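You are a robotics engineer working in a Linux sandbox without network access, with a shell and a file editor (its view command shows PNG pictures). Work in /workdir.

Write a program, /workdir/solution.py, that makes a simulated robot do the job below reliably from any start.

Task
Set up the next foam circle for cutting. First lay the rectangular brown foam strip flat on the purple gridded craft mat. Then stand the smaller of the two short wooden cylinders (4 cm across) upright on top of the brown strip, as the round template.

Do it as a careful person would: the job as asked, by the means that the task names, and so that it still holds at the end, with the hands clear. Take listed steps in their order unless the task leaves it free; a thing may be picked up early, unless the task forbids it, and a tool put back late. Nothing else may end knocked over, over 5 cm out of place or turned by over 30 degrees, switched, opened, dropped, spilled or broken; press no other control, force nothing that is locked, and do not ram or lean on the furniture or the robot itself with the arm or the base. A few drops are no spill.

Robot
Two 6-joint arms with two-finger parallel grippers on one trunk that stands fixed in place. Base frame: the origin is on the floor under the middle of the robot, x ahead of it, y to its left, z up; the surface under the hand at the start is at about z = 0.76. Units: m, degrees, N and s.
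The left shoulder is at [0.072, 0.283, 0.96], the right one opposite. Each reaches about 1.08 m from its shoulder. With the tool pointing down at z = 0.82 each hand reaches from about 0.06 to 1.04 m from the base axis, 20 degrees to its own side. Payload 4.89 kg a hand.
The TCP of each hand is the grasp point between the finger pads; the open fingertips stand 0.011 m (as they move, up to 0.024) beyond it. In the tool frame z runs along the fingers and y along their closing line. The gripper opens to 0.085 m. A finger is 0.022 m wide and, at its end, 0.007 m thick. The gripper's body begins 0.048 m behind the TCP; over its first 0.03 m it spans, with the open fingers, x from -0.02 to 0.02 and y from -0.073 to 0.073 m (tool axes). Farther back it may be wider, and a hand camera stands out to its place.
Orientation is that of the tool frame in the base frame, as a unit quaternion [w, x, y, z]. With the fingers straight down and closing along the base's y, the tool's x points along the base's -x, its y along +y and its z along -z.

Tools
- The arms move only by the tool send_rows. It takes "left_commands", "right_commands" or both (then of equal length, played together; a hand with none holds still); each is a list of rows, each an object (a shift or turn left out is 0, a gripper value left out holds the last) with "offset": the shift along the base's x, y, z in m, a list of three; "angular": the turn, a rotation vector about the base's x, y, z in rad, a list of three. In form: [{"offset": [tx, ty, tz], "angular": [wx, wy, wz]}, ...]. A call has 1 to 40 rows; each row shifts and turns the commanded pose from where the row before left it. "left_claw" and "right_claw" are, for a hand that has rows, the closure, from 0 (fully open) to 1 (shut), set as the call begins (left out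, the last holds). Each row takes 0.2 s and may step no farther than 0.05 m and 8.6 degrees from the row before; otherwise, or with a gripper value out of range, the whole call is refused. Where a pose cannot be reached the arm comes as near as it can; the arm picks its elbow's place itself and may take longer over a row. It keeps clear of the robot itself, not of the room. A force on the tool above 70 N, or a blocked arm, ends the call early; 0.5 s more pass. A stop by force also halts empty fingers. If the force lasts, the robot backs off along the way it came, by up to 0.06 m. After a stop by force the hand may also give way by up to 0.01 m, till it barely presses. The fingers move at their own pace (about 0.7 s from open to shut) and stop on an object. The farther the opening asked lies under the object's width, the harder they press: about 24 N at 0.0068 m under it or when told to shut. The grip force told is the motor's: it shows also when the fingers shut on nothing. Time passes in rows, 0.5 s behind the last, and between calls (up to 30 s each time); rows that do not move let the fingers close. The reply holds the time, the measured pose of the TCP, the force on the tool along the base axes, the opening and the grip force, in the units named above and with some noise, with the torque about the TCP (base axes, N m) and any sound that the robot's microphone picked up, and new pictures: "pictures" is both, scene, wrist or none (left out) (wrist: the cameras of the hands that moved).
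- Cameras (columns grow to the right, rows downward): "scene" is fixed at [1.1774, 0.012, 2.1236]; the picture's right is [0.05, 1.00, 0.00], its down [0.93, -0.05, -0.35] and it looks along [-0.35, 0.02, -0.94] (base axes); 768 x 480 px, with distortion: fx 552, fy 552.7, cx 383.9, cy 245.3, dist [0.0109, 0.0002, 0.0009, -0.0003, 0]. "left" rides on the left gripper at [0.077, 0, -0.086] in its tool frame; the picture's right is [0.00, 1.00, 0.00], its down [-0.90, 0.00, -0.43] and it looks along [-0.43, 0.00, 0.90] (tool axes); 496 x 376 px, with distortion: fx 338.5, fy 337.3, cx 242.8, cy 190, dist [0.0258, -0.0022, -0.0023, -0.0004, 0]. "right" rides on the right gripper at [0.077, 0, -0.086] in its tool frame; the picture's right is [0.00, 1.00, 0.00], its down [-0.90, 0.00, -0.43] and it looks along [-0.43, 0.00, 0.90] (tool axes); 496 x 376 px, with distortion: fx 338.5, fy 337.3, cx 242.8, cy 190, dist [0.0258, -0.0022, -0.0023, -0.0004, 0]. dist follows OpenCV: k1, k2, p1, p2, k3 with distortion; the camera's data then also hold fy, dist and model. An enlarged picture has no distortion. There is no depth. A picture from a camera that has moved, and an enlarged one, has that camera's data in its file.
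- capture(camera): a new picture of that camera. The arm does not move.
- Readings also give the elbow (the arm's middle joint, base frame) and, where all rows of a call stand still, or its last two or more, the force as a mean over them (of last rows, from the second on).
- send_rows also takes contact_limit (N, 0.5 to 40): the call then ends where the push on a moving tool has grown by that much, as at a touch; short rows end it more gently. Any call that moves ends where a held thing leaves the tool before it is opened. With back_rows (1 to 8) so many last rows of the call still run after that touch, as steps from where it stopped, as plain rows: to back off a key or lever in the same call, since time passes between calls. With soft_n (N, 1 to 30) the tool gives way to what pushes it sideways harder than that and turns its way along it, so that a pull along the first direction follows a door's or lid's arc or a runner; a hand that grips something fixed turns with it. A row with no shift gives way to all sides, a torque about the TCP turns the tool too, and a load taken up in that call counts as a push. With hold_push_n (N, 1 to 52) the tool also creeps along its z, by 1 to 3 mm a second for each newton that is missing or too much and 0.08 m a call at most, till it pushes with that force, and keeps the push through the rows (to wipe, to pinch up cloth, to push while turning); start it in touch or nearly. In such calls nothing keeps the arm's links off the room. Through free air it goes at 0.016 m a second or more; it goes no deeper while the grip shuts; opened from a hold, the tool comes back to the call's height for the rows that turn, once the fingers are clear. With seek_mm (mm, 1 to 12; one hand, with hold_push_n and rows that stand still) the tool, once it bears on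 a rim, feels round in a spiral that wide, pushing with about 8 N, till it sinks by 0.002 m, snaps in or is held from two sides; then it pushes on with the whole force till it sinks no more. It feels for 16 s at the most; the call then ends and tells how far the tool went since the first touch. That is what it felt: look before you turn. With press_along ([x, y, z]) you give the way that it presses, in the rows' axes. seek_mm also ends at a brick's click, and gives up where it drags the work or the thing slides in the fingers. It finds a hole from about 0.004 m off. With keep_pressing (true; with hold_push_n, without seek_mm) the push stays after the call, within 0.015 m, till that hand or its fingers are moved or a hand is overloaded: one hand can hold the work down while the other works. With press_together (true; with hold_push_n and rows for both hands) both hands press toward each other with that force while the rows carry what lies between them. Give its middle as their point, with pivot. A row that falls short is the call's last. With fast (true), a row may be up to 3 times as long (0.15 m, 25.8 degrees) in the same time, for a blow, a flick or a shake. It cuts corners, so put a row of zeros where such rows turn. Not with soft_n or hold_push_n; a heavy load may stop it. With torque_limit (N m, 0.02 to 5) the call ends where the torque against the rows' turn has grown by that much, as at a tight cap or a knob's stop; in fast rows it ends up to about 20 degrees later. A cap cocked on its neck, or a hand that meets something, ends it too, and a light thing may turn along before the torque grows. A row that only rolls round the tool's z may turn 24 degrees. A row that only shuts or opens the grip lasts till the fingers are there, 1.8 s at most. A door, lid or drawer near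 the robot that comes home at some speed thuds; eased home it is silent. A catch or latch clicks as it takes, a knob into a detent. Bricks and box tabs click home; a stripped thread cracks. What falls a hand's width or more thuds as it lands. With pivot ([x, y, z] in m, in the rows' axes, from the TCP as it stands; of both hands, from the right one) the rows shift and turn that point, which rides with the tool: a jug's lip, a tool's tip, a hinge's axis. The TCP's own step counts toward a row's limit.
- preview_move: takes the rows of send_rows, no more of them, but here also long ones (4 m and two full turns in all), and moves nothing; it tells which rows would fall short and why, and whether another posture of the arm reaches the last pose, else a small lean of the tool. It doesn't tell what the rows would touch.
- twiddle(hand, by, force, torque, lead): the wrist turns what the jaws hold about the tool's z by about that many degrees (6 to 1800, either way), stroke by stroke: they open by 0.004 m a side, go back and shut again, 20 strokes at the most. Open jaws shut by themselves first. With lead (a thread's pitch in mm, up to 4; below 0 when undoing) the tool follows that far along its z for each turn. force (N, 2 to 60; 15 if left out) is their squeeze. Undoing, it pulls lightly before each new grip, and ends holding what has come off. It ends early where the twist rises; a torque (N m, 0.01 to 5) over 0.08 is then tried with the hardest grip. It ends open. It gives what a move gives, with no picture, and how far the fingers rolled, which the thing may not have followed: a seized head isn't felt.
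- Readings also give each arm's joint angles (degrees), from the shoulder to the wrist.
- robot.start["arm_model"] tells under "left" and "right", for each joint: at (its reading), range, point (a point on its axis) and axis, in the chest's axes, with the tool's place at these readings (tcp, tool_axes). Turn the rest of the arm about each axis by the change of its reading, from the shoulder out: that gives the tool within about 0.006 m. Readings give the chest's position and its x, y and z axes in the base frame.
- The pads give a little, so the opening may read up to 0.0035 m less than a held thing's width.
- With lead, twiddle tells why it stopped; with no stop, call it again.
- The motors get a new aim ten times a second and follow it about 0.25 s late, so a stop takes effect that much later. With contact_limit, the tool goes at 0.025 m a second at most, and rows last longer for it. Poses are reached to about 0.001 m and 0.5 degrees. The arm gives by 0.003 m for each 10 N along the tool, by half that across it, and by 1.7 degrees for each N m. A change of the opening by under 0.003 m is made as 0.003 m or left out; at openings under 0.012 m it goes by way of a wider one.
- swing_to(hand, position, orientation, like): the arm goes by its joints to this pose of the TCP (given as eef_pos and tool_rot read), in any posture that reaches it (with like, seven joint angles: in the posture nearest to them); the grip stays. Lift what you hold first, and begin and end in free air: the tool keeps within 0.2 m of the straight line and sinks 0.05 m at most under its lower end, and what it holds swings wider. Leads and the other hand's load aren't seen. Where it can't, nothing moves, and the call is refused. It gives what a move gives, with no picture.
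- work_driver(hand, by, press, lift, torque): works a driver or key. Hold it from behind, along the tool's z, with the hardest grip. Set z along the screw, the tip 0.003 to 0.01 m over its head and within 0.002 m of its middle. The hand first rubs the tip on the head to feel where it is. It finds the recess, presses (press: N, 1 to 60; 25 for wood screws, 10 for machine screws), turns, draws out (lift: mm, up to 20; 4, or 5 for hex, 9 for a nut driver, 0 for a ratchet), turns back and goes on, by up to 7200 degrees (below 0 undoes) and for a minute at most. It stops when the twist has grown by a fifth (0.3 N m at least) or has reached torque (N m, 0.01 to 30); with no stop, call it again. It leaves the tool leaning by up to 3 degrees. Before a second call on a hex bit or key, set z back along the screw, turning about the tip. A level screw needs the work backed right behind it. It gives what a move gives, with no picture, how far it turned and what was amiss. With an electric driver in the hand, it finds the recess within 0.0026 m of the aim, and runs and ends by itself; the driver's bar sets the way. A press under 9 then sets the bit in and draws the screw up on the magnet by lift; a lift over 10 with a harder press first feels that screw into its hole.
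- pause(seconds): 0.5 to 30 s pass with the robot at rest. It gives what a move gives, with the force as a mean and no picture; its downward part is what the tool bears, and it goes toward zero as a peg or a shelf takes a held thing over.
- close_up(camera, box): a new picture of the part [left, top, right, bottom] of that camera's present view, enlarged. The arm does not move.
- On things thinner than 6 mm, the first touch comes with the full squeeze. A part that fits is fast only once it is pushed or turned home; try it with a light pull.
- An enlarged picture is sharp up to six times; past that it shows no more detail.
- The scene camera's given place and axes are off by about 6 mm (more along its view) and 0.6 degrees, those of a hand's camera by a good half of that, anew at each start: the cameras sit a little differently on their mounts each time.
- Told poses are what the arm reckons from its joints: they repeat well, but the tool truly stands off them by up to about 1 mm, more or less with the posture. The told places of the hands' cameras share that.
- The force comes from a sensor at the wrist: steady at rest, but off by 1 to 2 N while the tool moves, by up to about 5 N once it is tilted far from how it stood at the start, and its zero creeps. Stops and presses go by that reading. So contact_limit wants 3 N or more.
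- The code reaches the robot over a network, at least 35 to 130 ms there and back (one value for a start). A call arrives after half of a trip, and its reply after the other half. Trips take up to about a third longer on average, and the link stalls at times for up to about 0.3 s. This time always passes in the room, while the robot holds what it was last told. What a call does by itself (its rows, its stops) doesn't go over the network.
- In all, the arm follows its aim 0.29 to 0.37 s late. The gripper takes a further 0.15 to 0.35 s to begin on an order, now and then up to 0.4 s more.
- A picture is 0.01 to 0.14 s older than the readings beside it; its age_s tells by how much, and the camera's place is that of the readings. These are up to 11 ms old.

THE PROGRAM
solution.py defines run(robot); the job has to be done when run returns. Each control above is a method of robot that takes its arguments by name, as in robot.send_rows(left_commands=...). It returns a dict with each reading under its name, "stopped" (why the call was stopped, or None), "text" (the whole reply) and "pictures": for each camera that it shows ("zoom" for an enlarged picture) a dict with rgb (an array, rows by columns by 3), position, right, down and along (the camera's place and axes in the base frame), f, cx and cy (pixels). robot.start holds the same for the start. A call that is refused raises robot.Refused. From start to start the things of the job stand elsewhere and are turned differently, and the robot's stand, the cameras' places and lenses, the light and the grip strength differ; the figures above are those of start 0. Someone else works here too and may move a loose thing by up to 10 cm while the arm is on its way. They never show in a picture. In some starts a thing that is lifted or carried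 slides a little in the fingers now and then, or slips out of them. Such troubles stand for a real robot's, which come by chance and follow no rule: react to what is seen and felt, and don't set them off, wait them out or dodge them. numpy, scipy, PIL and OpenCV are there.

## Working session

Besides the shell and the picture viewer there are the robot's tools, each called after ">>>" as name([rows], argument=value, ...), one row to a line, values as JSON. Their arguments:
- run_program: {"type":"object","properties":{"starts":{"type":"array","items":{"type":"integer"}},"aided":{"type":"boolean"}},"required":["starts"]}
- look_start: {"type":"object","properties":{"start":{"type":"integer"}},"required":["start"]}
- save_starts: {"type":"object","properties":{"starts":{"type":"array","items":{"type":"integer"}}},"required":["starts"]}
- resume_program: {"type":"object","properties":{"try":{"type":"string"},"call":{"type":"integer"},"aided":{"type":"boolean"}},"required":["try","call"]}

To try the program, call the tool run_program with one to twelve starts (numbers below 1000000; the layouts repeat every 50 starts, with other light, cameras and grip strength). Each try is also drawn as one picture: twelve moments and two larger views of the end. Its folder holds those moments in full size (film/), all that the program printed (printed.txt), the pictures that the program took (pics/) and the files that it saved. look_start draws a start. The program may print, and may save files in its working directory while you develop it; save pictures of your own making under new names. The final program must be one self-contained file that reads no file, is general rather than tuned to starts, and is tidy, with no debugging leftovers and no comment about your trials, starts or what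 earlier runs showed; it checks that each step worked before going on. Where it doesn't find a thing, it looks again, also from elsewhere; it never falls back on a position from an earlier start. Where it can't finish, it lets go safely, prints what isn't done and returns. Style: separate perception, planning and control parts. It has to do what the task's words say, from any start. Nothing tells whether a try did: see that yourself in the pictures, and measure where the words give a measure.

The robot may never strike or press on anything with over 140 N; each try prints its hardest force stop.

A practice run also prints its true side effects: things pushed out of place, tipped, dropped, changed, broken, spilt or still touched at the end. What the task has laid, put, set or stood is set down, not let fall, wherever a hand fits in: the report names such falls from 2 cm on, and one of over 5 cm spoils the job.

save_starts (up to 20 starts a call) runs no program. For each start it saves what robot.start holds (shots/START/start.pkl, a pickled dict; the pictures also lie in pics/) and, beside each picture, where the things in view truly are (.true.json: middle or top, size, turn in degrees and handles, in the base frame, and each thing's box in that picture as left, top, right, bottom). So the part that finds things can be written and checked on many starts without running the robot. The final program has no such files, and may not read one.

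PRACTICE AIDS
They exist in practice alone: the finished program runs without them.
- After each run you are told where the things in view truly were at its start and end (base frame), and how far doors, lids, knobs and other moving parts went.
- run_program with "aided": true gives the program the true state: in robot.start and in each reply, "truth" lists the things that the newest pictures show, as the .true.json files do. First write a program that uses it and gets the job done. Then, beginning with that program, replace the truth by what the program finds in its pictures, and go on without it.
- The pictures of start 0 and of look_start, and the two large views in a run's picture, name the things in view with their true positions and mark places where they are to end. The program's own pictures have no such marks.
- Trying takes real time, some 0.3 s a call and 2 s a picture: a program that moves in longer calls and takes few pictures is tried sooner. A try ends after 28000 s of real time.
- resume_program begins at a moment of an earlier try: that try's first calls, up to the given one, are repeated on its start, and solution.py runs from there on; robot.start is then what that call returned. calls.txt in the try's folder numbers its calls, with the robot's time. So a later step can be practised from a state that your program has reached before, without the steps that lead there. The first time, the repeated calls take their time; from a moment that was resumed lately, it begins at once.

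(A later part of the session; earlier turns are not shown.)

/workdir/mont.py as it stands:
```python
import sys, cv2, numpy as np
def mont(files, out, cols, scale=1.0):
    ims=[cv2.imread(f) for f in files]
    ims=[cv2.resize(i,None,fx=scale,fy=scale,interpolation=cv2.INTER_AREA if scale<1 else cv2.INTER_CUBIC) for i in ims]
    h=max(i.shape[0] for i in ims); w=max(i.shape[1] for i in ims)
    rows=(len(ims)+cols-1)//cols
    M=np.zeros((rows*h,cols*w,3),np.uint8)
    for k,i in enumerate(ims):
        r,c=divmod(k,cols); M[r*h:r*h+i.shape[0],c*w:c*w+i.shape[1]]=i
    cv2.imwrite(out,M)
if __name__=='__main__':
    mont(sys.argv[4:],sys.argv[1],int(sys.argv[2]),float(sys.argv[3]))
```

View /workdir/r1.png

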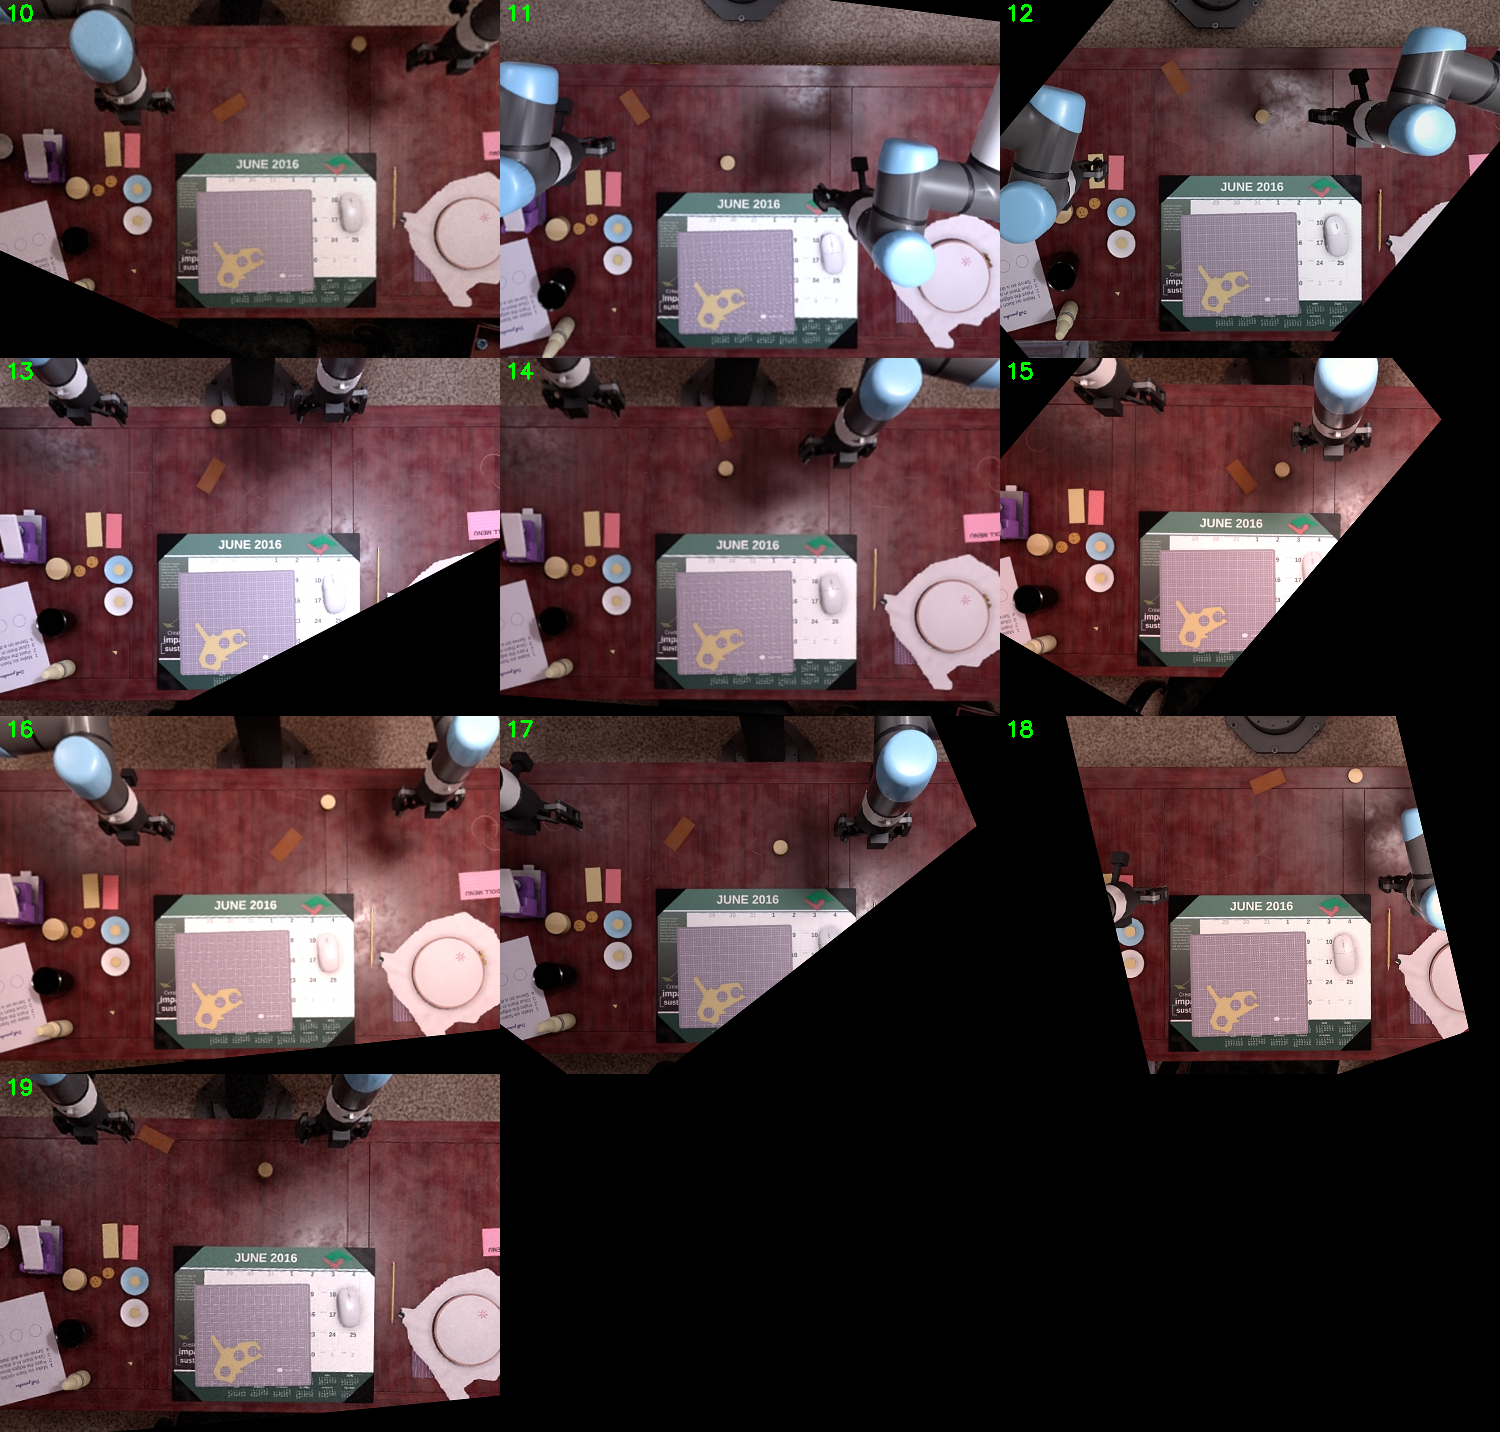

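```bash
cd /workdir; cat > solution.py <<'E'
import numpy as np
from scipy.spatial.transform import Rotation as R
def quat2R(q): return R.from_quat([q[1],q[2],q[3],q[0]])
DOWN=quat2R([0,0,1,0])
def run(robot):
    s=robot.start
    T=s['truth']
    print(T if not isinstance(T,dict) else T.keys())
    things=T if isinstance(T,list) else T['things']
    st=[t for t in things if t['name']=='foam strip'][0]
    print(st)
    c=np.array(st['centre']); hand='left' if c[1]>0 else 'right'
    state={'r':s}
    def show(tag,r):
        print(tag,r['clock'],r[hand+'_eef_pos'],r[hand+'_wrist_force'],r[hand+'_opening'],r[hand+'_grip_force'],r['stopped'])
    def move(p,yaw,claw=None,step=0.04,**kw):
        r=state['r']; p0=np.array(r[hand+'_eef_pos']); R0=quat2R(r[hand+'_tool_rot'])
        R1=R.from_euler('z',yaw,degrees=True)*DOWN
        w=(R1*R0.inv()).as_rotvec(); d=np.array(p)-p0
        n=int(max(1,np.ceil(np.linalg.norm(d)/step),np.ceil(np.linalg.norm(w)/0.13)))
        rows=[{'offset':list(d/n),'angular':list(w/n)}]*n
        if claw is not None: kw[hand+'_claw']=claw
        r=robot.send_rows(**{hand+'_commands':rows},**kw); state['r']=r; show('move',r); return r
    def grip(claw,**kw):
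        r=robot.send_rows(**{hand+'_commands':[{'offset':[0,0,0]}]*3,hand+'_claw':claw},**kw); state['r']=r; show('grip %.2f'%claw,r); return r
    # strip size x=0.042 along yaw; closing (tool y) along strip x
    yaw=(st['yaw']-90+90)%180-90
    print('yaw',yaw)
    free=c+np.array([0.0,0.12,0])
    r=move([c[0],c[1],0.90],yaw,pictures='both'); print(r['text'])
    move([free[0],free[1],0.80],yaw)
    for claw in (0,0.2,0.35,0.45,0.55,0.7):
        grip(claw)
        r=move([free[0],free[1],0.792],yaw)
        r=move([free[0],free[1],0.762],yaw,step=0.002,contact_limit=3)
        r=robot.pause(seconds=0.5); state['r']=r; show('pause',r)
        move([free[0],free[1],0.80],yaw)
    print(r['text'])
    grip(0.35)
    move([c[0],c[1],0.80],yaw,pictures='wrist')
    r=move([c[0],c[1],0.762],yaw,step=0.002,contact_limit=3,pictures='wrist')
    p=np.array(r[hand+'_eef_pos'])
    for claw in (0.42,0.48,0.54,0.6):
        grip(claw,pictures='wrist')
    move([c[0],c[1],0.83],yaw,step=0.01,pictures='both')
    robot.close_up(camera='scene',box=[250,120,450,260])
E
```

```text
(no output)
```

>>> run_program(starts=[0], aided=true)

```text
start 0: the program ran to its end; ended at 61 s after 41 calls; force stops 0; side effects: none; picture: runs/003_start0/film.png
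truly, at the start (base frame, m): foam strip middle [0.501, -0.02, 0.761], turned -49.0 degrees; gridded craft mat middle [0.984, 0.008, 0.765], turned -89.0 degrees; small wooden cake tier middle [0.605, 0.295, 0.77], turned 64.0 degrees; green foam scrap middle [0.76, 0.247, 0.765], turned -90.0 degrees; pink foam scrap middle [0.783, 0.23, 0.765], turned -90.0 degrees; pencil middle [0.864, 0.396, 0.763], turned -1.0 degrees; right mouse button middle [0.876, 0.282, 0.776], turned to -0.0 degrees (shut 0.0, open 1.0); scroll wheel middle [0.873, 0.27, 0.777], turned to 0.0 degrees (shut 0.0, open 360.0); left mouse button middle [0.879, 0.258, 0.776], turned to -0.0 degrees (shut 0.0, open 1.0); computer mouse middle [0.904, 0.273, 0.776], turned -83.0 degrees; foam strip middle [0.729, -0.335, 0.761], turned -91.0 degrees; floss bobbin middle [0.921, 0.423, 0.763], turned -30.0 degrees; foam strip middle [0.725, -0.39, 0.761], turned -87.0 degrees; foam disc middle [0.837, -0.32, 0.765], turned -90.0 degrees; doll plate middle [0.837, -0.32, 0.765], turned -90.0 degrees; foam cookie middle [0.815, -0.395, 0.761], turned -90.0 degrees
truly, at the end (base frame, m): foam strip middle [0.5, -0.02, 0.761], turned -49.0 degrees; gridded craft mat middle [0.984, 0.008, 0.765], turned -89.0 degrees; small wooden cake tier middle [0.605, 0.295, 0.77], turned 64.0 degrees; green foam scrap middle [0.76, 0.247, 0.765], turned -90.0 degrees; pink foam scrap middle [0.783, 0.23, 0.765], turned -90.0 degrees; pencil middle [0.864, 0.396, 0.763], turned -1.0 degrees; right mouse button middle [0.876, 0.282, 0.776], turned to -0.0 degrees (shut 0.0, open 1.0); scroll wheel middle [0.873, 0.27, 0.777], turned to 0.0 degrees (shut 0.0, open 360.0); left mouse button middle [0.879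, 0.258, 0.776], turned to -0.0 degrees (shut 0.0, open 1.0); computer mouse middle [0.904, 0.273, 0.776], turned -83.0 degrees; floss bobbin middle [0.921, 0.423, 0.763], turned -30.0 degrees; foam strip middle [0.729, -0.335, 0.761], turned -91.0 degrees; embroidery hoop middle [0.96, 0.613, 0.769], turned -70.0 degrees; index card middle [0.715, 0.71, 0.761], turned -86.0 degrees; desk pad calendar middle [0.954, 0.066, 0.762], turned -90.0 degrees; foam strip middle [0.725, -0.39, 0.761], turned -87.0 degrees
truly, parts that move: right mouse button turns from 0 (shut) to 1 (open) degrees: -0 at the start, -0 to -0 on the way, -0 at the end; scroll wheel turns from 0 (shut) to 360 (open) degrees: 0 at the start, 0 to 0 on the way, 0 at the end; left mouse button turns from 0 (shut) to 1 (open) degrees: -0 at the start, -0 to -0 on the way, -0 at the end
0.7922] [0.0, -0.2, 0.4] 0.0384 0.0 None
move 37.3 [0.5009, 0.0997, 0.7828] [-0.4, -0.3, 0.5] 0.0384 0.1 stopped in row 7 (right hand): the force on the tool changed by as much as was asked; the commanded pose now lies on the row's line, as far along as the tool got
pause 38.5 [0.501, 0.0997, 0.7828] [-0.1, -0.3, 0.5] 0.0384 0.0 None
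move 39.4 [0.5008, 0.0999, 0.8] [-0.2, -0.3, -0.3] 0.0384 0.0 None
grip 0.70 40.9 [0.5007, 0.0999, 0.8001] [-0.1, -0.1, 0.0] 0.0252 0.1 None
move 41.8 [0.501, 0.1001, 0.7916] [-0.3, -0.1, 0.4] 0.0252 0.0 None
move 43.6 [0.501, 0.1, 0.784] [-0.4, -0.3, 0.5] 0.0252 0.0 stopped in row 6 (right hand): the force on the tool changed by as much as was asked; the commanded pose now lies on the row's line, as far along as the tool got
pause 44.8 [0.5011, 0.1, 0.784] [-0.2, -0.2, 0.4] 0.0252 0.0 None
move 45.6 [0.501, 0.1001, 0.8001] [0.2, -0.3, -0.2] 0.0252 0.1 None
clock: 44.8
left_eef_pos: [0.7027, 0.3429, 0.979]
left_tool_rot: [0.0, 0.0, 1.0, 0.0]
left_wrist_force: [0.1, 0.0, 0.5]
left_mean force: [0.08, 0.03, 0.37]
left_moment: [0.02, 0.02, 0.04]
left_opening: 0.0852
left_grip_force: 0.1
left_joint angles: [-5.1, 22.7, 0.0, 86.9, 109.6, 90.0, -5.1]
left_elbow: [0.224, 0.428, 1.3519]
right_eef_pos: [0.5011, 0.1, 0.784]
right_tool_rot: [-0.001, -0.35, 0.937, 0.0]
right_wrist_force: [-0.2, -0.2, 0.4]
right_mean force: [-0.3, -0.19, 0.27]
right_moment: [0.05, -0.05, 0.04]
right_opening: 0.0252
right_grip_force: 0.0
right_joint angles: [38.4, 40.2, 0.0, 91.1, 131.2, 90.0, -2.6]
right_elbow: [0.2711, -0.244, 1.285]
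chest position: [-0.0, 0.0001, 0.9599]
chest axes: [[1.0, 0.0, 0.0], [0.0, 1.0, 0.0], [0.0, 0.0, 1.0]]
grip 0.35 47.4 [0.501, 0.1001, 0.8001] [-0.2, -0.4, -0.3] 0.0552 0.1 None
move 49.0 [0.5008, -0.0196, 0.7998] [-0.2, 0.0, -0.3] 0.0552 0.1 None
move 52.0 [0.5013, -0.0198, 0.78] [-0.2, 0.0, 0.8] 0.0552 0.0 stopped in row 12 (right hand): the force on the tool changed by as much as was asked; the commanded pose now lies on the row's line, as far along as the tool got
grip 0.42 53.5 [0.5017, -0.0197, 0.7811] [0.6, -0.7, 3.0] 0.0497 0.7 None
grip 0.48 55.8 [0.5016, -0.0195, 0.7841] [-2.2, -1.0, 10.5] 0.0396 4.9 None
grip 0.54 57.7 [0.5017, -0.0194, 0.7843] [-0.9, 1.1, 10.2] 0.0396 1.4 None
grip 0.60 59.4 [0.5016, -0.0196, 0.7851] [0.4, -2.1, 12.2] 0.0336 3.9 None
move 60.7 [0.5013, -0.0198, 0.803] [-0.1, -0.1, 0.0] 0.0317 0.0 stopped in row 3 (right hand): the held thing left the tool; the commanded pose is now the measured one
```

```bash
cd /workdir; grep -E '^(move|grip|pause|yaw)' runs/003_start0/printed.txt | cut -c1-130; ls runs/003_start0 runs/003_start0/pics; cd runs/003_start0/pics; python3 /workdir/mont.py /workdir/m1.png 3 1 $(ls *right.png | tail -n +2) *zoom*.png
```

```text
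yaw 41.0
move 2.5 [0.5001, -0.02, 0.8995] [-0.2, -0.2, -0.1] 0.0852 0.2 None
move 4.0 [0.5012, 0.1003, 0.7997] [-0.5, -0.3, 0.1] 0.0852 0.0 None
grip 0.00 5.3 [0.5014, 0.1, 0.7999] [0.0, -0.4, 0.0] 0.0852 0.1 None
move 6.2 [0.5011, 0.1, 0.7926] [-0.5, -0.2, 0.3] 0.0852 0.0 None
move 9.6 [0.5012, 0.1, 0.7708] [-0.1, -0.2, 0.8] 0.0852 0.1 stopped in row 14 (right hand): the force on the tool changed by as mu
pause 10.7 [0.5012, 0.1, 0.7709] [-0.1, -0.2, 0.4] 0.0852 0.1 None
move 11.6 [0.501, 0.1, 0.8001] [-0.4, -0.1, -0.9] 0.0852 0.1 None
grip 0.20 13.3 [0.5008, 0.1, 0.8001] [-0.4, 0.2, -0.5] 0.0684 0.0 None
move 14.2 [0.501, 0.1, 0.7917] [-0.3, 0.3, 0.4] 0.0684 0.1 None
move 16.8 [0.5008, 0.1, 0.7768] [-0.3, -0.3, 0.9] 0.0684 0.4 stopped in row 10 (right hand): the force on the tool changed by as m
pause 17.9 [0.5008, 0.0999, 0.7768] [-0.3, 0.2, 0.6] 0.0684 0.1 None
move 18.8 [0.5011, 0.1001, 0.8002] [-0.1, -0.1, -0.4] 0.0684 0.0 None
grip 0.35 20.5 [0.5011, 0.1002, 0.8001] [-0.2, -0.2, -0.4] 0.0552 0.1 None
move 21.4 [0.5011, 0.1002, 0.7917] [-0.2, -0.2, 0.2] 0.0552 0.1 None
move 23.6 [0.501, 0.1001, 0.78] [-0.2, -0.3, 0.9] 0.0552 0.1 stopped in row 8 (right hand): the force on the tool changed by as mu
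pause 24.8 [0.501, 0.1001, 0.7801] [-0.1, -0.1, 0.2] 0.0552 0.1 None
move 25.7 [0.5008, 0.0998, 0.7996] [-0.2, -0.2, -0.4] 0.0552 0.0 None
grip 0.45 27.4 [0.5008, 0.0999, 0.7996] [0.0, -0.4, -0.5] 0.0473 0.1 None
move 28.3 [0.5018, 0.1, 0.7923] [-0.1, 0.1, 0.5] 0.0473 0.1 None
move 30.5 [0.5009, 0.1001, 0.7817] [-0.2, -0.4, 0.9] 0.0473 0.0 stopped in row 8 (right hand): the force on the tool changed by as
pause 31.6 [0.501, 0.1001, 0.7818] [-0.3, -0.1, 0.9] 0.0473 0.1 None
move 32.5 [0.5008, 0.1, 0.7997] [0.3, -0.3, -0.7] 0.0473 0.1 None
grip 0.55 34.4 [0.5008, 0.1, 0.7996] [0.2, -0.5, -0.7] 0.0384 0.0 None
move 35.4 [0.501, 0.0999, 0.7922] [0.0, -0.2, 0.4] 0.0384 0.0 None
move 37.3 [0.5009, 0.0997, 0.7828] [-0.4, -0.3, 0.5] 0.0384 0.1 stopped in row 7 (right hand): the force on the tool changed by as
pause 38.5 [0.501, 0.0997, 0.7828] [-0.1, -0.3, 0.5] 0.0384 0.0 None
move 39.4 [0.5008, 0.0999, 0.8] [-0.2, -0.3, -0.3] 0.0384 0.0 None
grip 0.70 40.9 [0.5007, 0.0999, 0.8001] [-0.1, -0.1, 0.0] 0.0252 0.1 None
move 41.8 [0.501, 0.1001, 0.7916] [-0.3, -0.1, 0.4] 0.0252 0.0 None
move 43.6 [0.501, 0.1, 0.784] [-0.4, -0.3, 0.5] 0.0252 0.0 stopped in row 6 (right hand): the force on the tool changed by as much
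pause 44.8 [0.5011, 0.1, 0.784] [-0.2, -0.2, 0.4] 0.0252 0.0 None
move 45.6 [0.501, 0.1001, 0.8001] [0.2, -0.3, -0.2] 0.0252 0.1 None
grip 0.35 47.4 [0.501, 0.1001, 0.8001] [-0.2, -0.4, -0.3] 0.0552 0.1 None
move 49.0 [0.5008, -0.0196, 0.7998] [-0.2, 0.0, -0.3] 0.0552 0.1 None
move 52.0 [0.5013, -0.0198, 0.78] [-0.2, 0.0, 0.8] 0.0552 0.0 stopped in row 12 (right hand): the force on the tool changed by as 
grip 0.42 53.5 [0.5017, -0.0197, 0.7811] [0.6, -0.7, 3.0] 0.0497 0.7 None
grip 0.48 55.8 [0.5016, -0.0195, 0.7841] [-2.2, -1.0, 10.5] 0.0396 4.9 None
grip 0.54 57.7 [0.5017, -0.0194, 0.7843] [-0.9, 1.1, 10.2] 0.0396 1.4 None
grip 0.60 59.4 [0.5016, -0.0196, 0.7851] [0.4, -2.1, 12.2] 0.0336 3.9 None
move 60.7 [0.5013, -0.0198, 0.803] [-0.1, -0.1, 0.0] 0.0317 0.0 stopped in row 3 (right hand): the held thing left the tool; the c
runs/003_start0:
calls.txt
film
film.png
pics
printed.txt
solution.py

runs/003_start0/pics:
000_left.json
000_left.png
000_right.json
000_right.png
000_scene.json
000_scene.png
001_right.json
001_right.png
001_scene.json
001_scene.png
040_right.json
040_right.png
042_right.json
042_right.png
043_right.json
043_right.png
044_right.json
044_right.png
046_right.json
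046_right.png
047_right.json
047_right.png
048_right.json
048_right.png
048_scene.json
048_scene.png
049_zoom.json
049_zoom.png
```

View /workdir/m1.png

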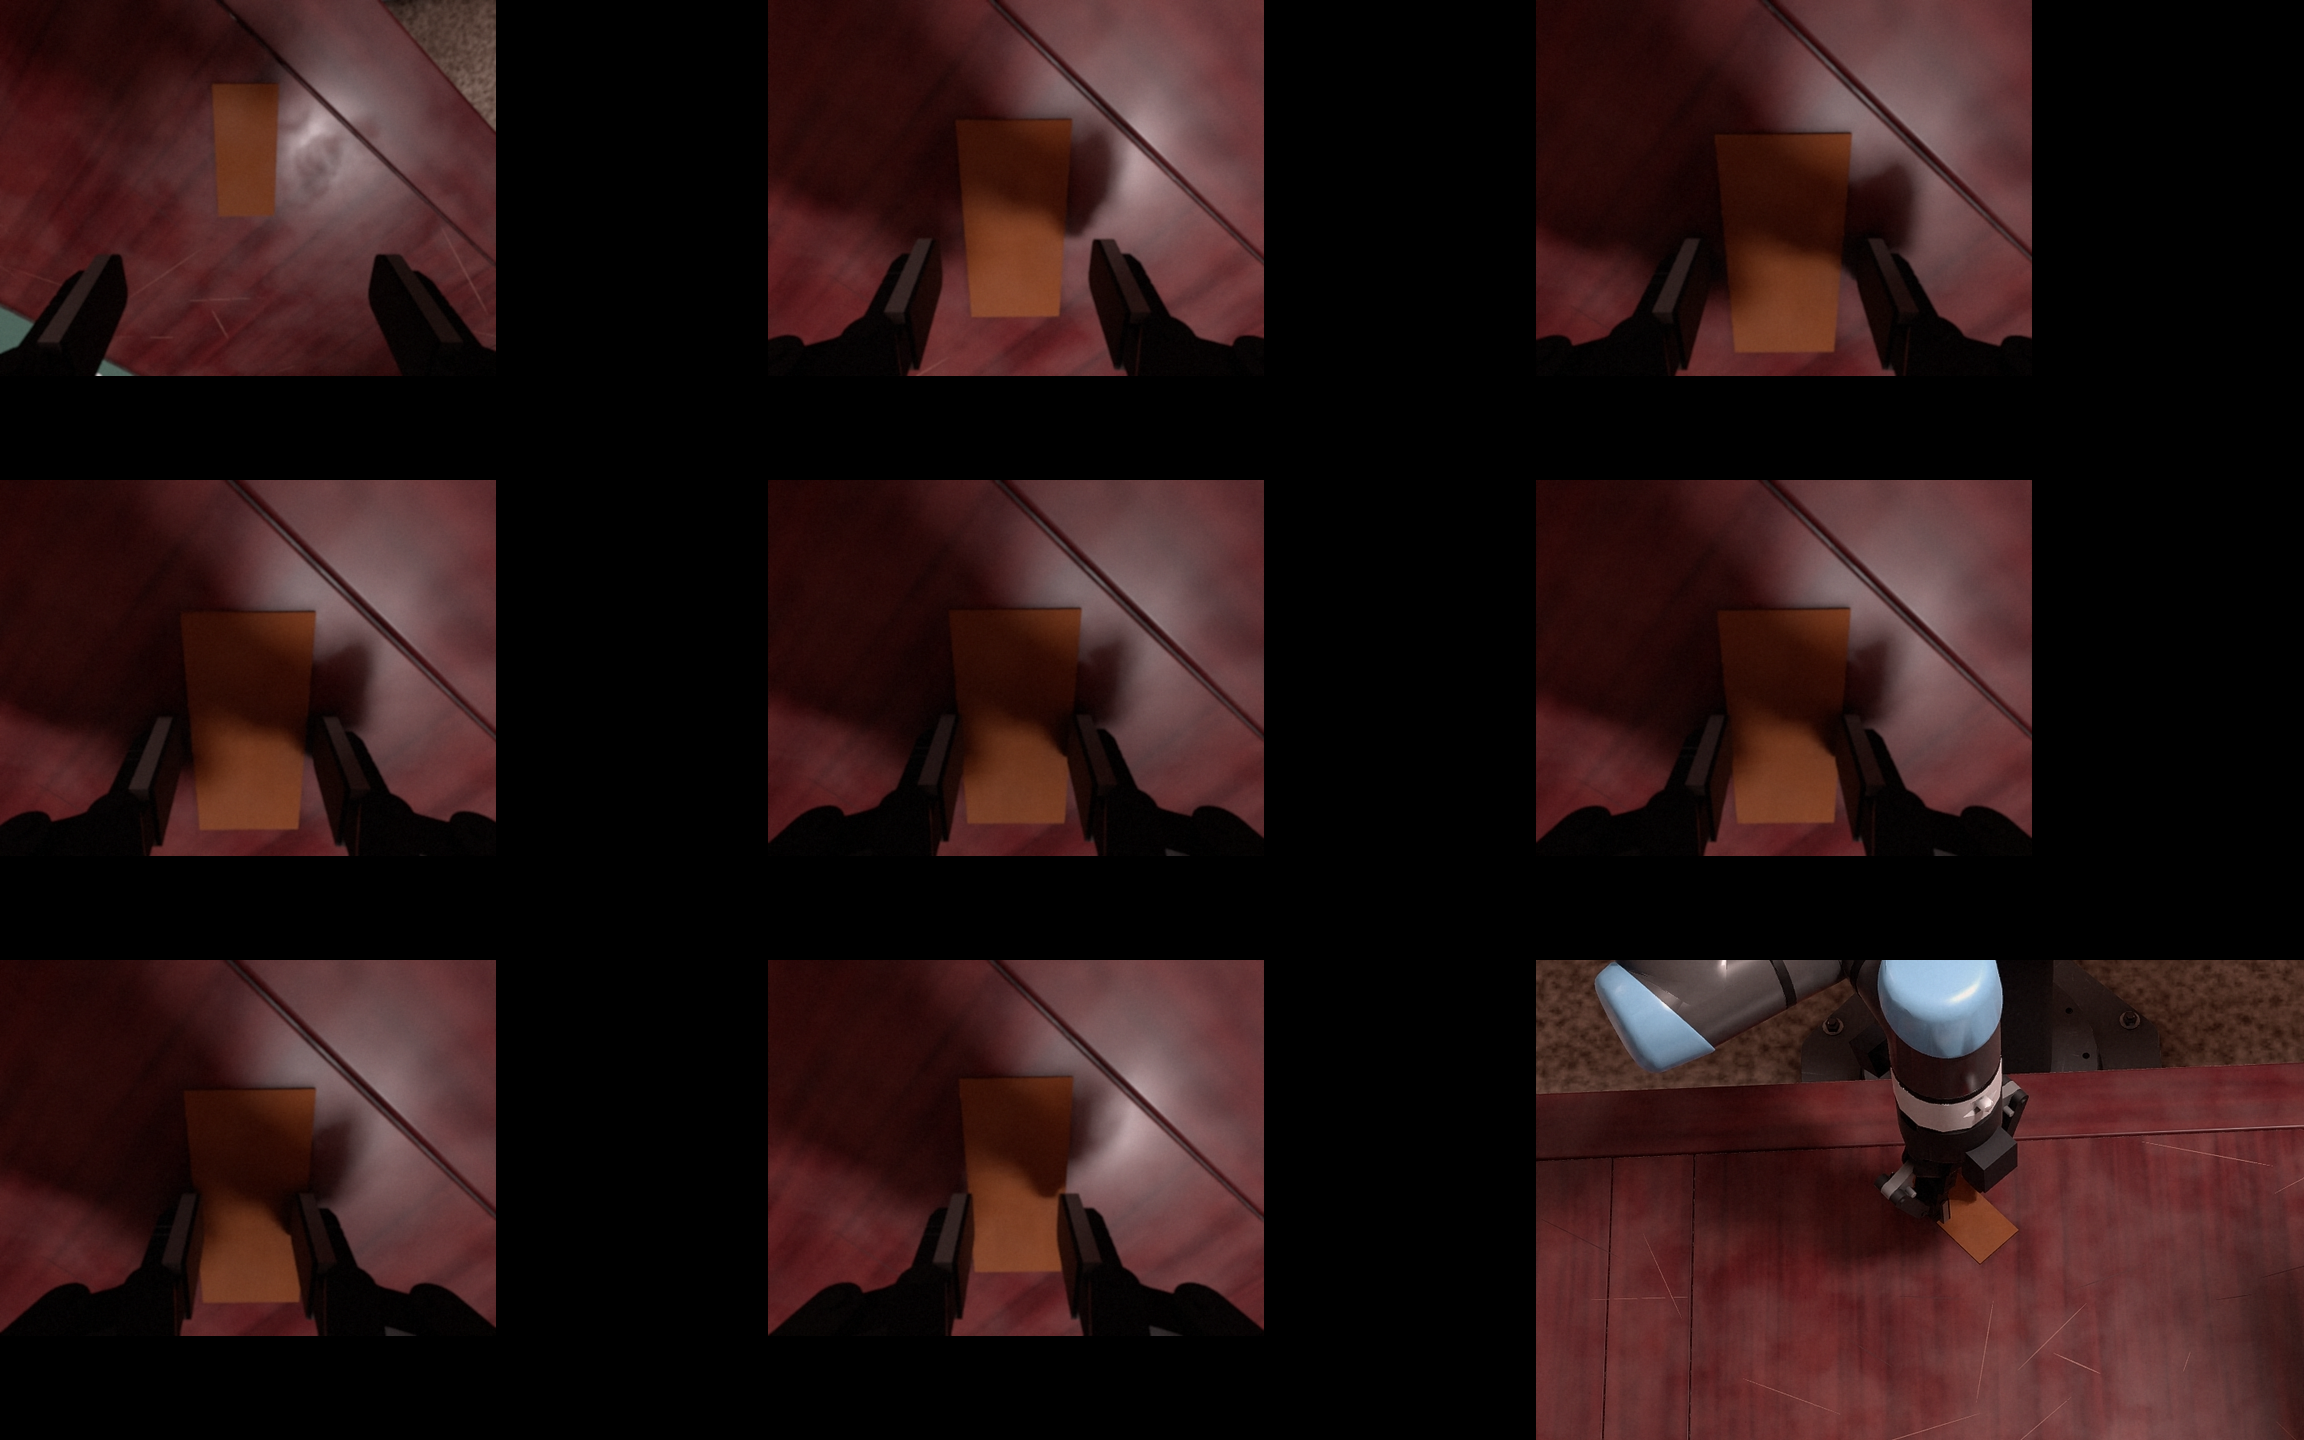

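```bash
cd /workdir; cat > lib.py <<'E'
import numpy as np
from scipy.spatial.transform import Rotation as R
def quat2R(q): return R.from_quat([q[1],q[2],q[3],q[0]])
DOWN=quat2R([0,0,1,0])
class H:
    def __init__(s,robot,hand):
        s.robot=robot; s.hand=hand; s.r=robot.start
    def show(s,tag):
        r=s.r;h=s.hand
        print(tag,r['clock'],r[h+'_eef_pos'],r[h+'_wrist_force'],r[h+'_opening'],r[h+'_grip_force'],(r['stopped'] or '')[:70])
    @property
    def pos(s): return np.array(s.r[s.hand+'_eef_pos'])
    def move(s,p,yaw,claw=None,step=0.04,**kw):
        h=s.hand; r=s.r; p0=s.pos; R0=quat2R(r[h+'_tool_rot'])
        R1=R.from_euler('z',yaw,degrees=True)*DOWN
        w=(R1*R0.inv()).as_rotvec(); d=np.array(p)-p0
        n=int(max(1,np.ceil(np.linalg.norm(d)/step),np.ceil(np.linalg.norm(w)/0.13)))
        rows=[{'offset':list(d/n),'angular':list(w/n)}]*n
        if claw is not None: kw[h+'_claw']=claw
        s.r=s.robot.send_rows(**{h+'_commands':rows},**kw); s.show('move'); return s.r
    def shift(s,d,n=1,**kw):
        s.r=s.robot.send_rows(**{s.hand+'_commands':[{'offset':list(np.array(d)/n)}]*n},**kw); s.show('shift'); return s.r
    def grip(s,op,**kw):
        claw=1-op/0.085
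        s.r=s.robot.send_rows(**{s.hand+'_commands':[{'offset':[0,0,0]}]*3,s.hand+'_claw':claw},**kw); s.show('grip %.4f'%op); return s.r
    def thing(s,name,near):
        T=s.r['truth']; T=T if isinstance(T,list) else T['things']
        c=[t for t in T if t['name']==name]
        return min(c,key=lambda t:np.linalg.norm(np.array(t['centre'][:2])-near[:2])) if c else None
E
cat lib.py > solution.py; cat >> solution.py <<'E'
def run(robot):
    T=robot.start['truth']; T=T if isinstance(T,list) else T['things']
    st=[t for t in T if t['name']=='foam strip'][0]
    c=np.array(st['centre']); h=H(robot,'left' if c[1]>0 else 'right')
    for lift,op in ((0.001,0.039),(0.0007,0.036),(0.0013,0.033),(0.001,0.0)):
        print('=== lift',lift,'op',op)
        yaw=(st['yaw'])%180-90
        h.move([c[0],c[1],0.80],yaw,claw=1-0.048/0.085)
        h.move([c[0],c[1],0.79],yaw)
        h.move([c[0],c[1],0.775],yaw,step=0.002,contact_limit=3)
        h.shift([0,0,lift])
        h.grip(op,pictures='wrist')
        h.shift([0,0,0.03],n=5,pictures='wrist')
        st=h.thing('foam strip',c); print(st)
        h.move([c[0],c[1],0.7835],yaw,step=0.01)
        h.grip(0.05)
        h.shift([0,0,0.03],n=2,pictures='wrist')
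        st=h.thing('foam strip',c); print(st); c=np.array(st['centre'])
E
```

```text
(no output)
```

>>> run_program(starts=[0], aided=true)

```text
start 0: the program ran to its end; ended at 61 s after 36 calls; force stops 0; side effects: none; picture: runs/004_start0/film.png
truly, at the start (base frame, m): foam strip middle [0.501, -0.02, 0.761], turned -49.0 degrees; gridded craft mat middle [0.984, 0.008, 0.765], turned -89.0 degrees; small wooden cake tier middle [0.605, 0.295, 0.77], turned 64.0 degrees; green foam scrap middle [0.76, 0.247, 0.765], turned -90.0 degrees; pink foam scrap middle [0.783, 0.23, 0.765], turned -90.0 degrees; pencil middle [0.864, 0.396, 0.763], turned -1.0 degrees; right mouse button middle [0.876, 0.282, 0.776], turned to -0.0 degrees (shut 0.0, open 1.0); scroll wheel middle [0.873, 0.27, 0.777], turned to 0.0 degrees (shut 0.0, open 360.0); left mouse button middle [0.879, 0.258, 0.776], turned to -0.0 degrees (shut 0.0, open 1.0); computer mouse middle [0.904, 0.273, 0.776], turned -83.0 degrees; foam strip middle [0.729, -0.335, 0.761], turned -91.0 degrees; floss bobbin middle [0.921, 0.423, 0.763], turned -30.0 degrees; foam strip middle [0.725, -0.39, 0.761], turned -87.0 degrees; foam disc middle [0.837, -0.32, 0.765], turned -90.0 degrees; doll plate middle [0.837, -0.32, 0.765], turned -90.0 degrees; foam cookie middle [0.815, -0.395, 0.761], turned -90.0 degrees
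truly, at the end (base frame, m): foam strip middle [0.504, -0.022, 0.761], turned -50.0 degrees; gridded craft mat middle [0.984, 0.008, 0.765], turned -89.0 degrees; small wooden cake tier middle [0.605, 0.295, 0.77], turned 64.0 degrees; green foam scrap middle [0.76, 0.247, 0.765], turned -90.0 degrees; pink foam scrap middle [0.783, 0.23, 0.765], turned -90.0 degrees; pencil middle [0.864, 0.396, 0.763], turned -1.0 degrees; right mouse button middle [0.876, 0.282, 0.776], turned to -0.0 degrees (shut 0.0, open 1.0); scroll wheel middle [0.873, 0.27, 0.777], turned to 0.0 degrees (shut 0.0, open 360.0); left mouse button middle [0.879, 0.258, 0.776], turned to -0.0 degrees (shut 0.0, open 1.0); computer mouse middle [0.904, 0.273, 0.776], turned -83.0 degrees; floss bobbin middle [0.921, 0.423, 0.763], turned -30.0 degrees; foam strip middle [0.729, -0.335, 0.761], turned -91.0 degrees; embroidery hoop middle [0.96, 0.613, 0.769], turned -70.0 degrees; index card middle [0.715, 0.71, 0.761], turned -86.0 degrees; desk pad calendar middle [0.954, 0.066, 0.762], turned -90.0 degrees; foam strip middle [0.725, -0.39, 0.761], turned -87.0 degrees
truly, parts that move: right mouse button turns from 0 (shut) to 1 (open) degrees: -0 at the start, -0 to -0 on the way, -0 at the end; scroll wheel turns from 0 (shut) to 360 (open) degrees: 0 at the start, 0 to 0 on the way, 0 at the end; left mouse button turns from 0 (shut) to 1 (open) degrees: -0 at the start, -0 to -0 on the way, -0 at the end
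strip', 'centre': [0.502, -0.02, 0.761], 'size': [0.042, 0.095, 0.002], 'yaw': -49.0, 'tilt': 0, 'foot_top_z': [0.76, 0.762]}
move 27.8 [0.5016, -0.0213, 0.7848] [-1.3, -0.9, 3.6] 0.0367 0.2 
grip 0.0500 29.5 [0.5018, -0.0214, 0.7838] [0.1, -0.4, 0.3] 0.0497 0.1 
shift 30.6 [0.5022, -0.0212, 0.8133] [0.2, -0.1, -0.8] 0.0497 0.0 
{'name': 'foam strip', 'centre': [0.502, -0.02, 0.761], 'size': [0.042, 0.095, 0.002], 'yaw': -49.0, 'tilt': 0, 'foot_top_z': [0.76, 0.762]}
=== lift 0.0013 op 0.033
move 31.5 [0.5021, -0.0197, 0.7998] [-0.1, -0.3, 0.7] 0.0497 0.1 
move 32.6 [0.5018, -0.0199, 0.7902] [-0.1, -0.4, 0.0] 0.0497 0.2 
move 34.6 [0.5021, -0.0196, 0.7811] [-0.2, 0.1, 0.9] 0.0497 0.1 stopped in row 7 (right hand): the force on the tool changed by as muc
shift 35.5 [0.5022, -0.0198, 0.782] [-0.4, 0.0, 0.4] 0.0497 0.1 
grip 0.0330 37.2 [0.5021, -0.0196, 0.7851] [-1.5, -0.7, 7.0] 0.0329 0.4 
shift 39.0 [0.5019, -0.0203, 0.8117] [0.0, 0.0, -0.4] 0.0329 0.0 
{'name': 'foam strip', 'centre': [0.503, -0.021, 0.761], 'size': [0.042, 0.095, 0.002], 'yaw': -49.0, 'tilt': 0, 'foot_top_z': [0.76, 0.762]}
move 40.3 [0.5018, -0.0202, 0.7854] [-1.1, -1.2, 3.5] 0.0329 0.3 
grip 0.0500 42.0 [0.5018, -0.0204, 0.7844] [0.0, -0.2, 0.5] 0.0497 0.1 
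shift 43.1 [0.5018, -0.0201, 0.8138] [-0.1, 0.2, -0.9] 0.0497 0.1 
{'name': 'foam strip', 'centre': [0.503, -0.022, 0.761], 'size': [0.042, 0.095, 0.002], 'yaw': -49.0, 'tilt': 0, 'foot_top_z': [0.76, 0.762]}
=== lift 0.001 op 0.0
move 44.0 [0.5026, -0.0221, 0.8006] [0.0, -0.2, 0.5] 0.0497 0.0 
move 44.9 [0.5026, -0.022, 0.7897] [-0.1, -0.2, 0.3] 0.0497 0.1 
move 46.9 [0.5035, -0.0218, 0.7824] [-0.9, -0.2, 3.9] 0.042 1.0 stopped in row 7 (right hand): the force on the tool changed by as muc
shift 48.4 [0.5035, -0.0218, 0.7823] [0.0, -0.1, 0.1] 0.0485 0.1 
grip 0.0000 54.5 [0.5033, -0.021, 0.7859] [-1.5, -1.2, 9.4] 0.0 3.8 
shift 55.7 [0.5031, -0.0214, 0.8005] [-0.1, -0.2, -0.7] 0.0 13.1 stopped in row 4 (right hand): the held thing left the tool; the comma
{'name': 'foam strip', 'centre': [0.504, -0.022, 0.761], 'size': [0.042, 0.095, 0.002], 'yaw': -50.0, 'tilt': 0, 'foot_top_z': [0.76, 0.762]}
move 56.8 [0.5029, -0.0225, 0.7859] [-1.8, -1.1, 6.7] 0.0 13.3 
grip 0.0500 59.3 [0.5028, -0.0225, 0.786] [0.1, -0.1, 0.3] 0.0497 0.1 
shift 60.5 [0.5026, -0.022, 0.8134] [-0.1, 0.1, -0.5] 0.0497 0.1 
{'name': 'foam strip', 'centre': [0.504, -0.022, 0.761], 'size': [0.042, 0.095, 0.002], 'yaw': -50.0, 'tilt': 0, 'foot_top_z': [0.76, 0.762]}
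```

```bash
cd /workdir; head -22 runs/004_start0/printed.txt | cut -c1-150;  cd runs/004_start0/pics; python3 - <<'E'
import cv2,glob,numpy as np
fs=sorted(glob.glob('*right.png'))[1:]
print(fs)
ims=[cv2.resize(cv2.convertScaleAbs(cv2.imread(f)[100:376,110:390],alpha=1.8),None,fx=1.5,fy=1.5) for f in fs]
cv2.imwrite('/workdir/m1.png',np.vstack([np.hstack(ims[k*3:k*3+3]) for k in range(2)]))
E
```

```text
=== lift 0.001 op 0.039
move 2.7 [0.5, -0.0193, 0.8001] [0.0, 0.0, 0.1] 0.0485 0.2 
move 3.6 [0.5013, -0.0205, 0.7905] [-0.4, 0.2, 0.6] 0.0485 0.1 
move 5.5 [0.5017, -0.02, 0.7814] [0.2, -0.2, 1.1] 0.0485 0.4 stopped in row 7 (right hand): the force on the tool changed by as muc
shift 6.5 [0.5016, -0.0199, 0.7825] [0.0, -0.1, -0.1] 0.0485 0.1 
grip 0.0390 12.6 [0.5018, -0.0196, 0.7842] [-0.4, -0.2, 4.3] 0.0396 0.4 
shift 14.3 [0.5015, -0.0196, 0.8124] [-0.3, -0.1, -0.5] 0.0391 0.2 
{'name': 'foam strip', 'centre': [0.501, -0.02, 0.761], 'size': [0.042, 0.095, 0.002], 'yaw': -49.0, 'tilt': 0, 'foot_top_z': [0.76, 0.762]}
move 15.7 [0.5007, -0.0201, 0.7846] [-0.7, 0.4, 3.1] 0.0391 0.0 
grip 0.0500 17.4 [0.5012, -0.0201, 0.7835] [-0.2, -0.1, 0.3] 0.0504 0.1 
shift 18.5 [0.5012, -0.02, 0.8134] [0.0, -0.1, -0.9] 0.0504 0.0 
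{'name': 'foam strip', 'centre': [0.502, -0.021, 0.761], 'size': [0.042, 0.095, 0.002], 'yaw': -49.0, 'tilt': 0, 'foot_top_z': [0.76, 0.762]}
=== lift 0.0007 op 0.036
move 20.0 [0.5021, -0.0211, 0.8005] [-0.2, 0.1, -0.1] 0.0473 0.0 
move 20.9 [0.502, -0.0209, 0.7898] [-0.2, -0.1, 0.5] 0.0473 0.1 
move 22.8 [0.5016, -0.0212, 0.7816] [-0.5, -0.5, 1.3] 0.0475 0.2 stopped in row 7 (right hand): the force on the tool changed by as muc
shift 23.7 [0.5014, -0.0212, 0.7825] [0.0, -0.4, 0.3] 0.0473 0.2 
grip 0.0360 25.6 [0.5018, -0.0212, 0.7851] [-0.8, -2.2, 6.9] 0.0348 2.9 
shift 26.7 [0.5018, -0.0215, 0.7969] [-0.7, -0.3, -0.4] 0.0367 0.0 stopped in row 3 (right hand): the held thing left the tool; the comma
{'name': 'foam strip', 'centre': [0.502, -0.02, 0.761], 'size': [0.042, 0.095, 0.002], 'yaw': -49.0, 'tilt': 0, 'foot_top_z': [0.76, 0.762]}
move 27.8 [0.5016, -0.0213, 0.7848] [-1.3, -0.9, 3.6] 0.0367 0.2 
grip 0.0500 29.5 [0.5018, -0.0214, 0.7838] [0.1, -0.4, 0.3] 0.0497 0.1 
['006_right.png', '008_right.png', '011_right.png', '018_right.png', '019_right.png', '023_right.png', '029_right.png', '030_right.png', '034_right.png', '040_right.png', '042_right.png', '045_right.png']
```

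View /workdir/m1.png

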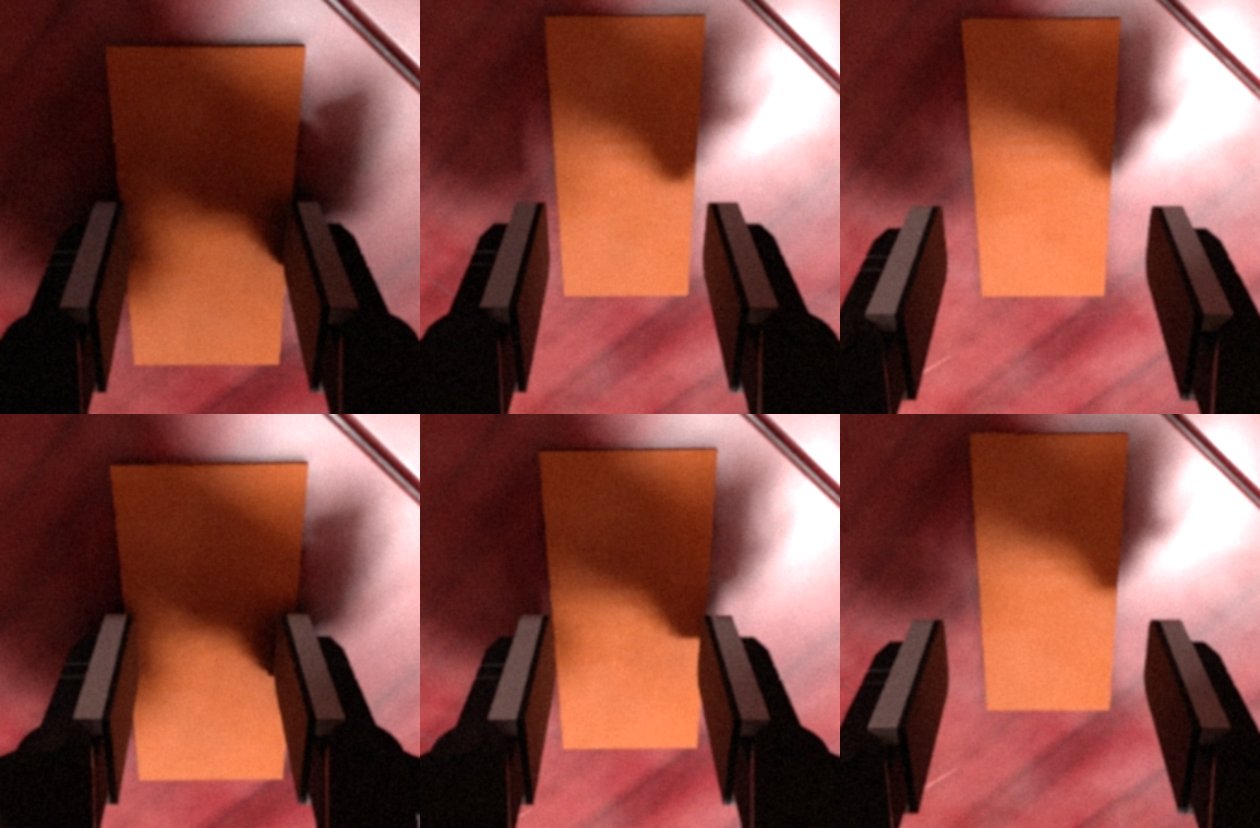

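```bash
cd /workdir; cat lib.py > solution.py; cat >> solution.py <<'E'
def run(robot):
    T=robot.start['truth']; T=T if isinstance(T,list) else T['things']
    st=[t for t in T if t['name']=='foam strip'][0]
    c=np.array(st['centre']); h=H(robot,'left' if c[1]>0 else 'right')
    for lift,op in ((0.0005,0.043),(0.0005,0.042),(0.0005,0.041),(0.0005,0.040),(-0.0005,0.042),(-0.0005,0.041),(-0.0005,0.040),(-0.003,0.041),(-0.003,0.039),(-0.006,0.038)):
        print('=== lift',lift,'op',op)
        yaw=(st['yaw'])%180-90
        h.move([c[0],c[1],0.79],yaw,claw=1-0.047/0.085)
        h.move([c[0],c[1],0.775],yaw,step=0.002,contact_limit=3)
        h.shift([0,0,lift])
        h.grip(op)
        h.shift([0,0,0.02],n=5,pictures='wrist')
        st=h.thing('foam strip',c); print('  >>>',st['centre'],st['yaw'],st['tilt'])
        h.move([c[0],c[1],0.7835],yaw,step=0.01)
        h.grip(0.052)
        h.shift([0,0,0.01],n=1,pictures='wrist')
        st=h.thing('foam strip',c); c=np.array(st['centre'])
E
```

```text
(no output)
```

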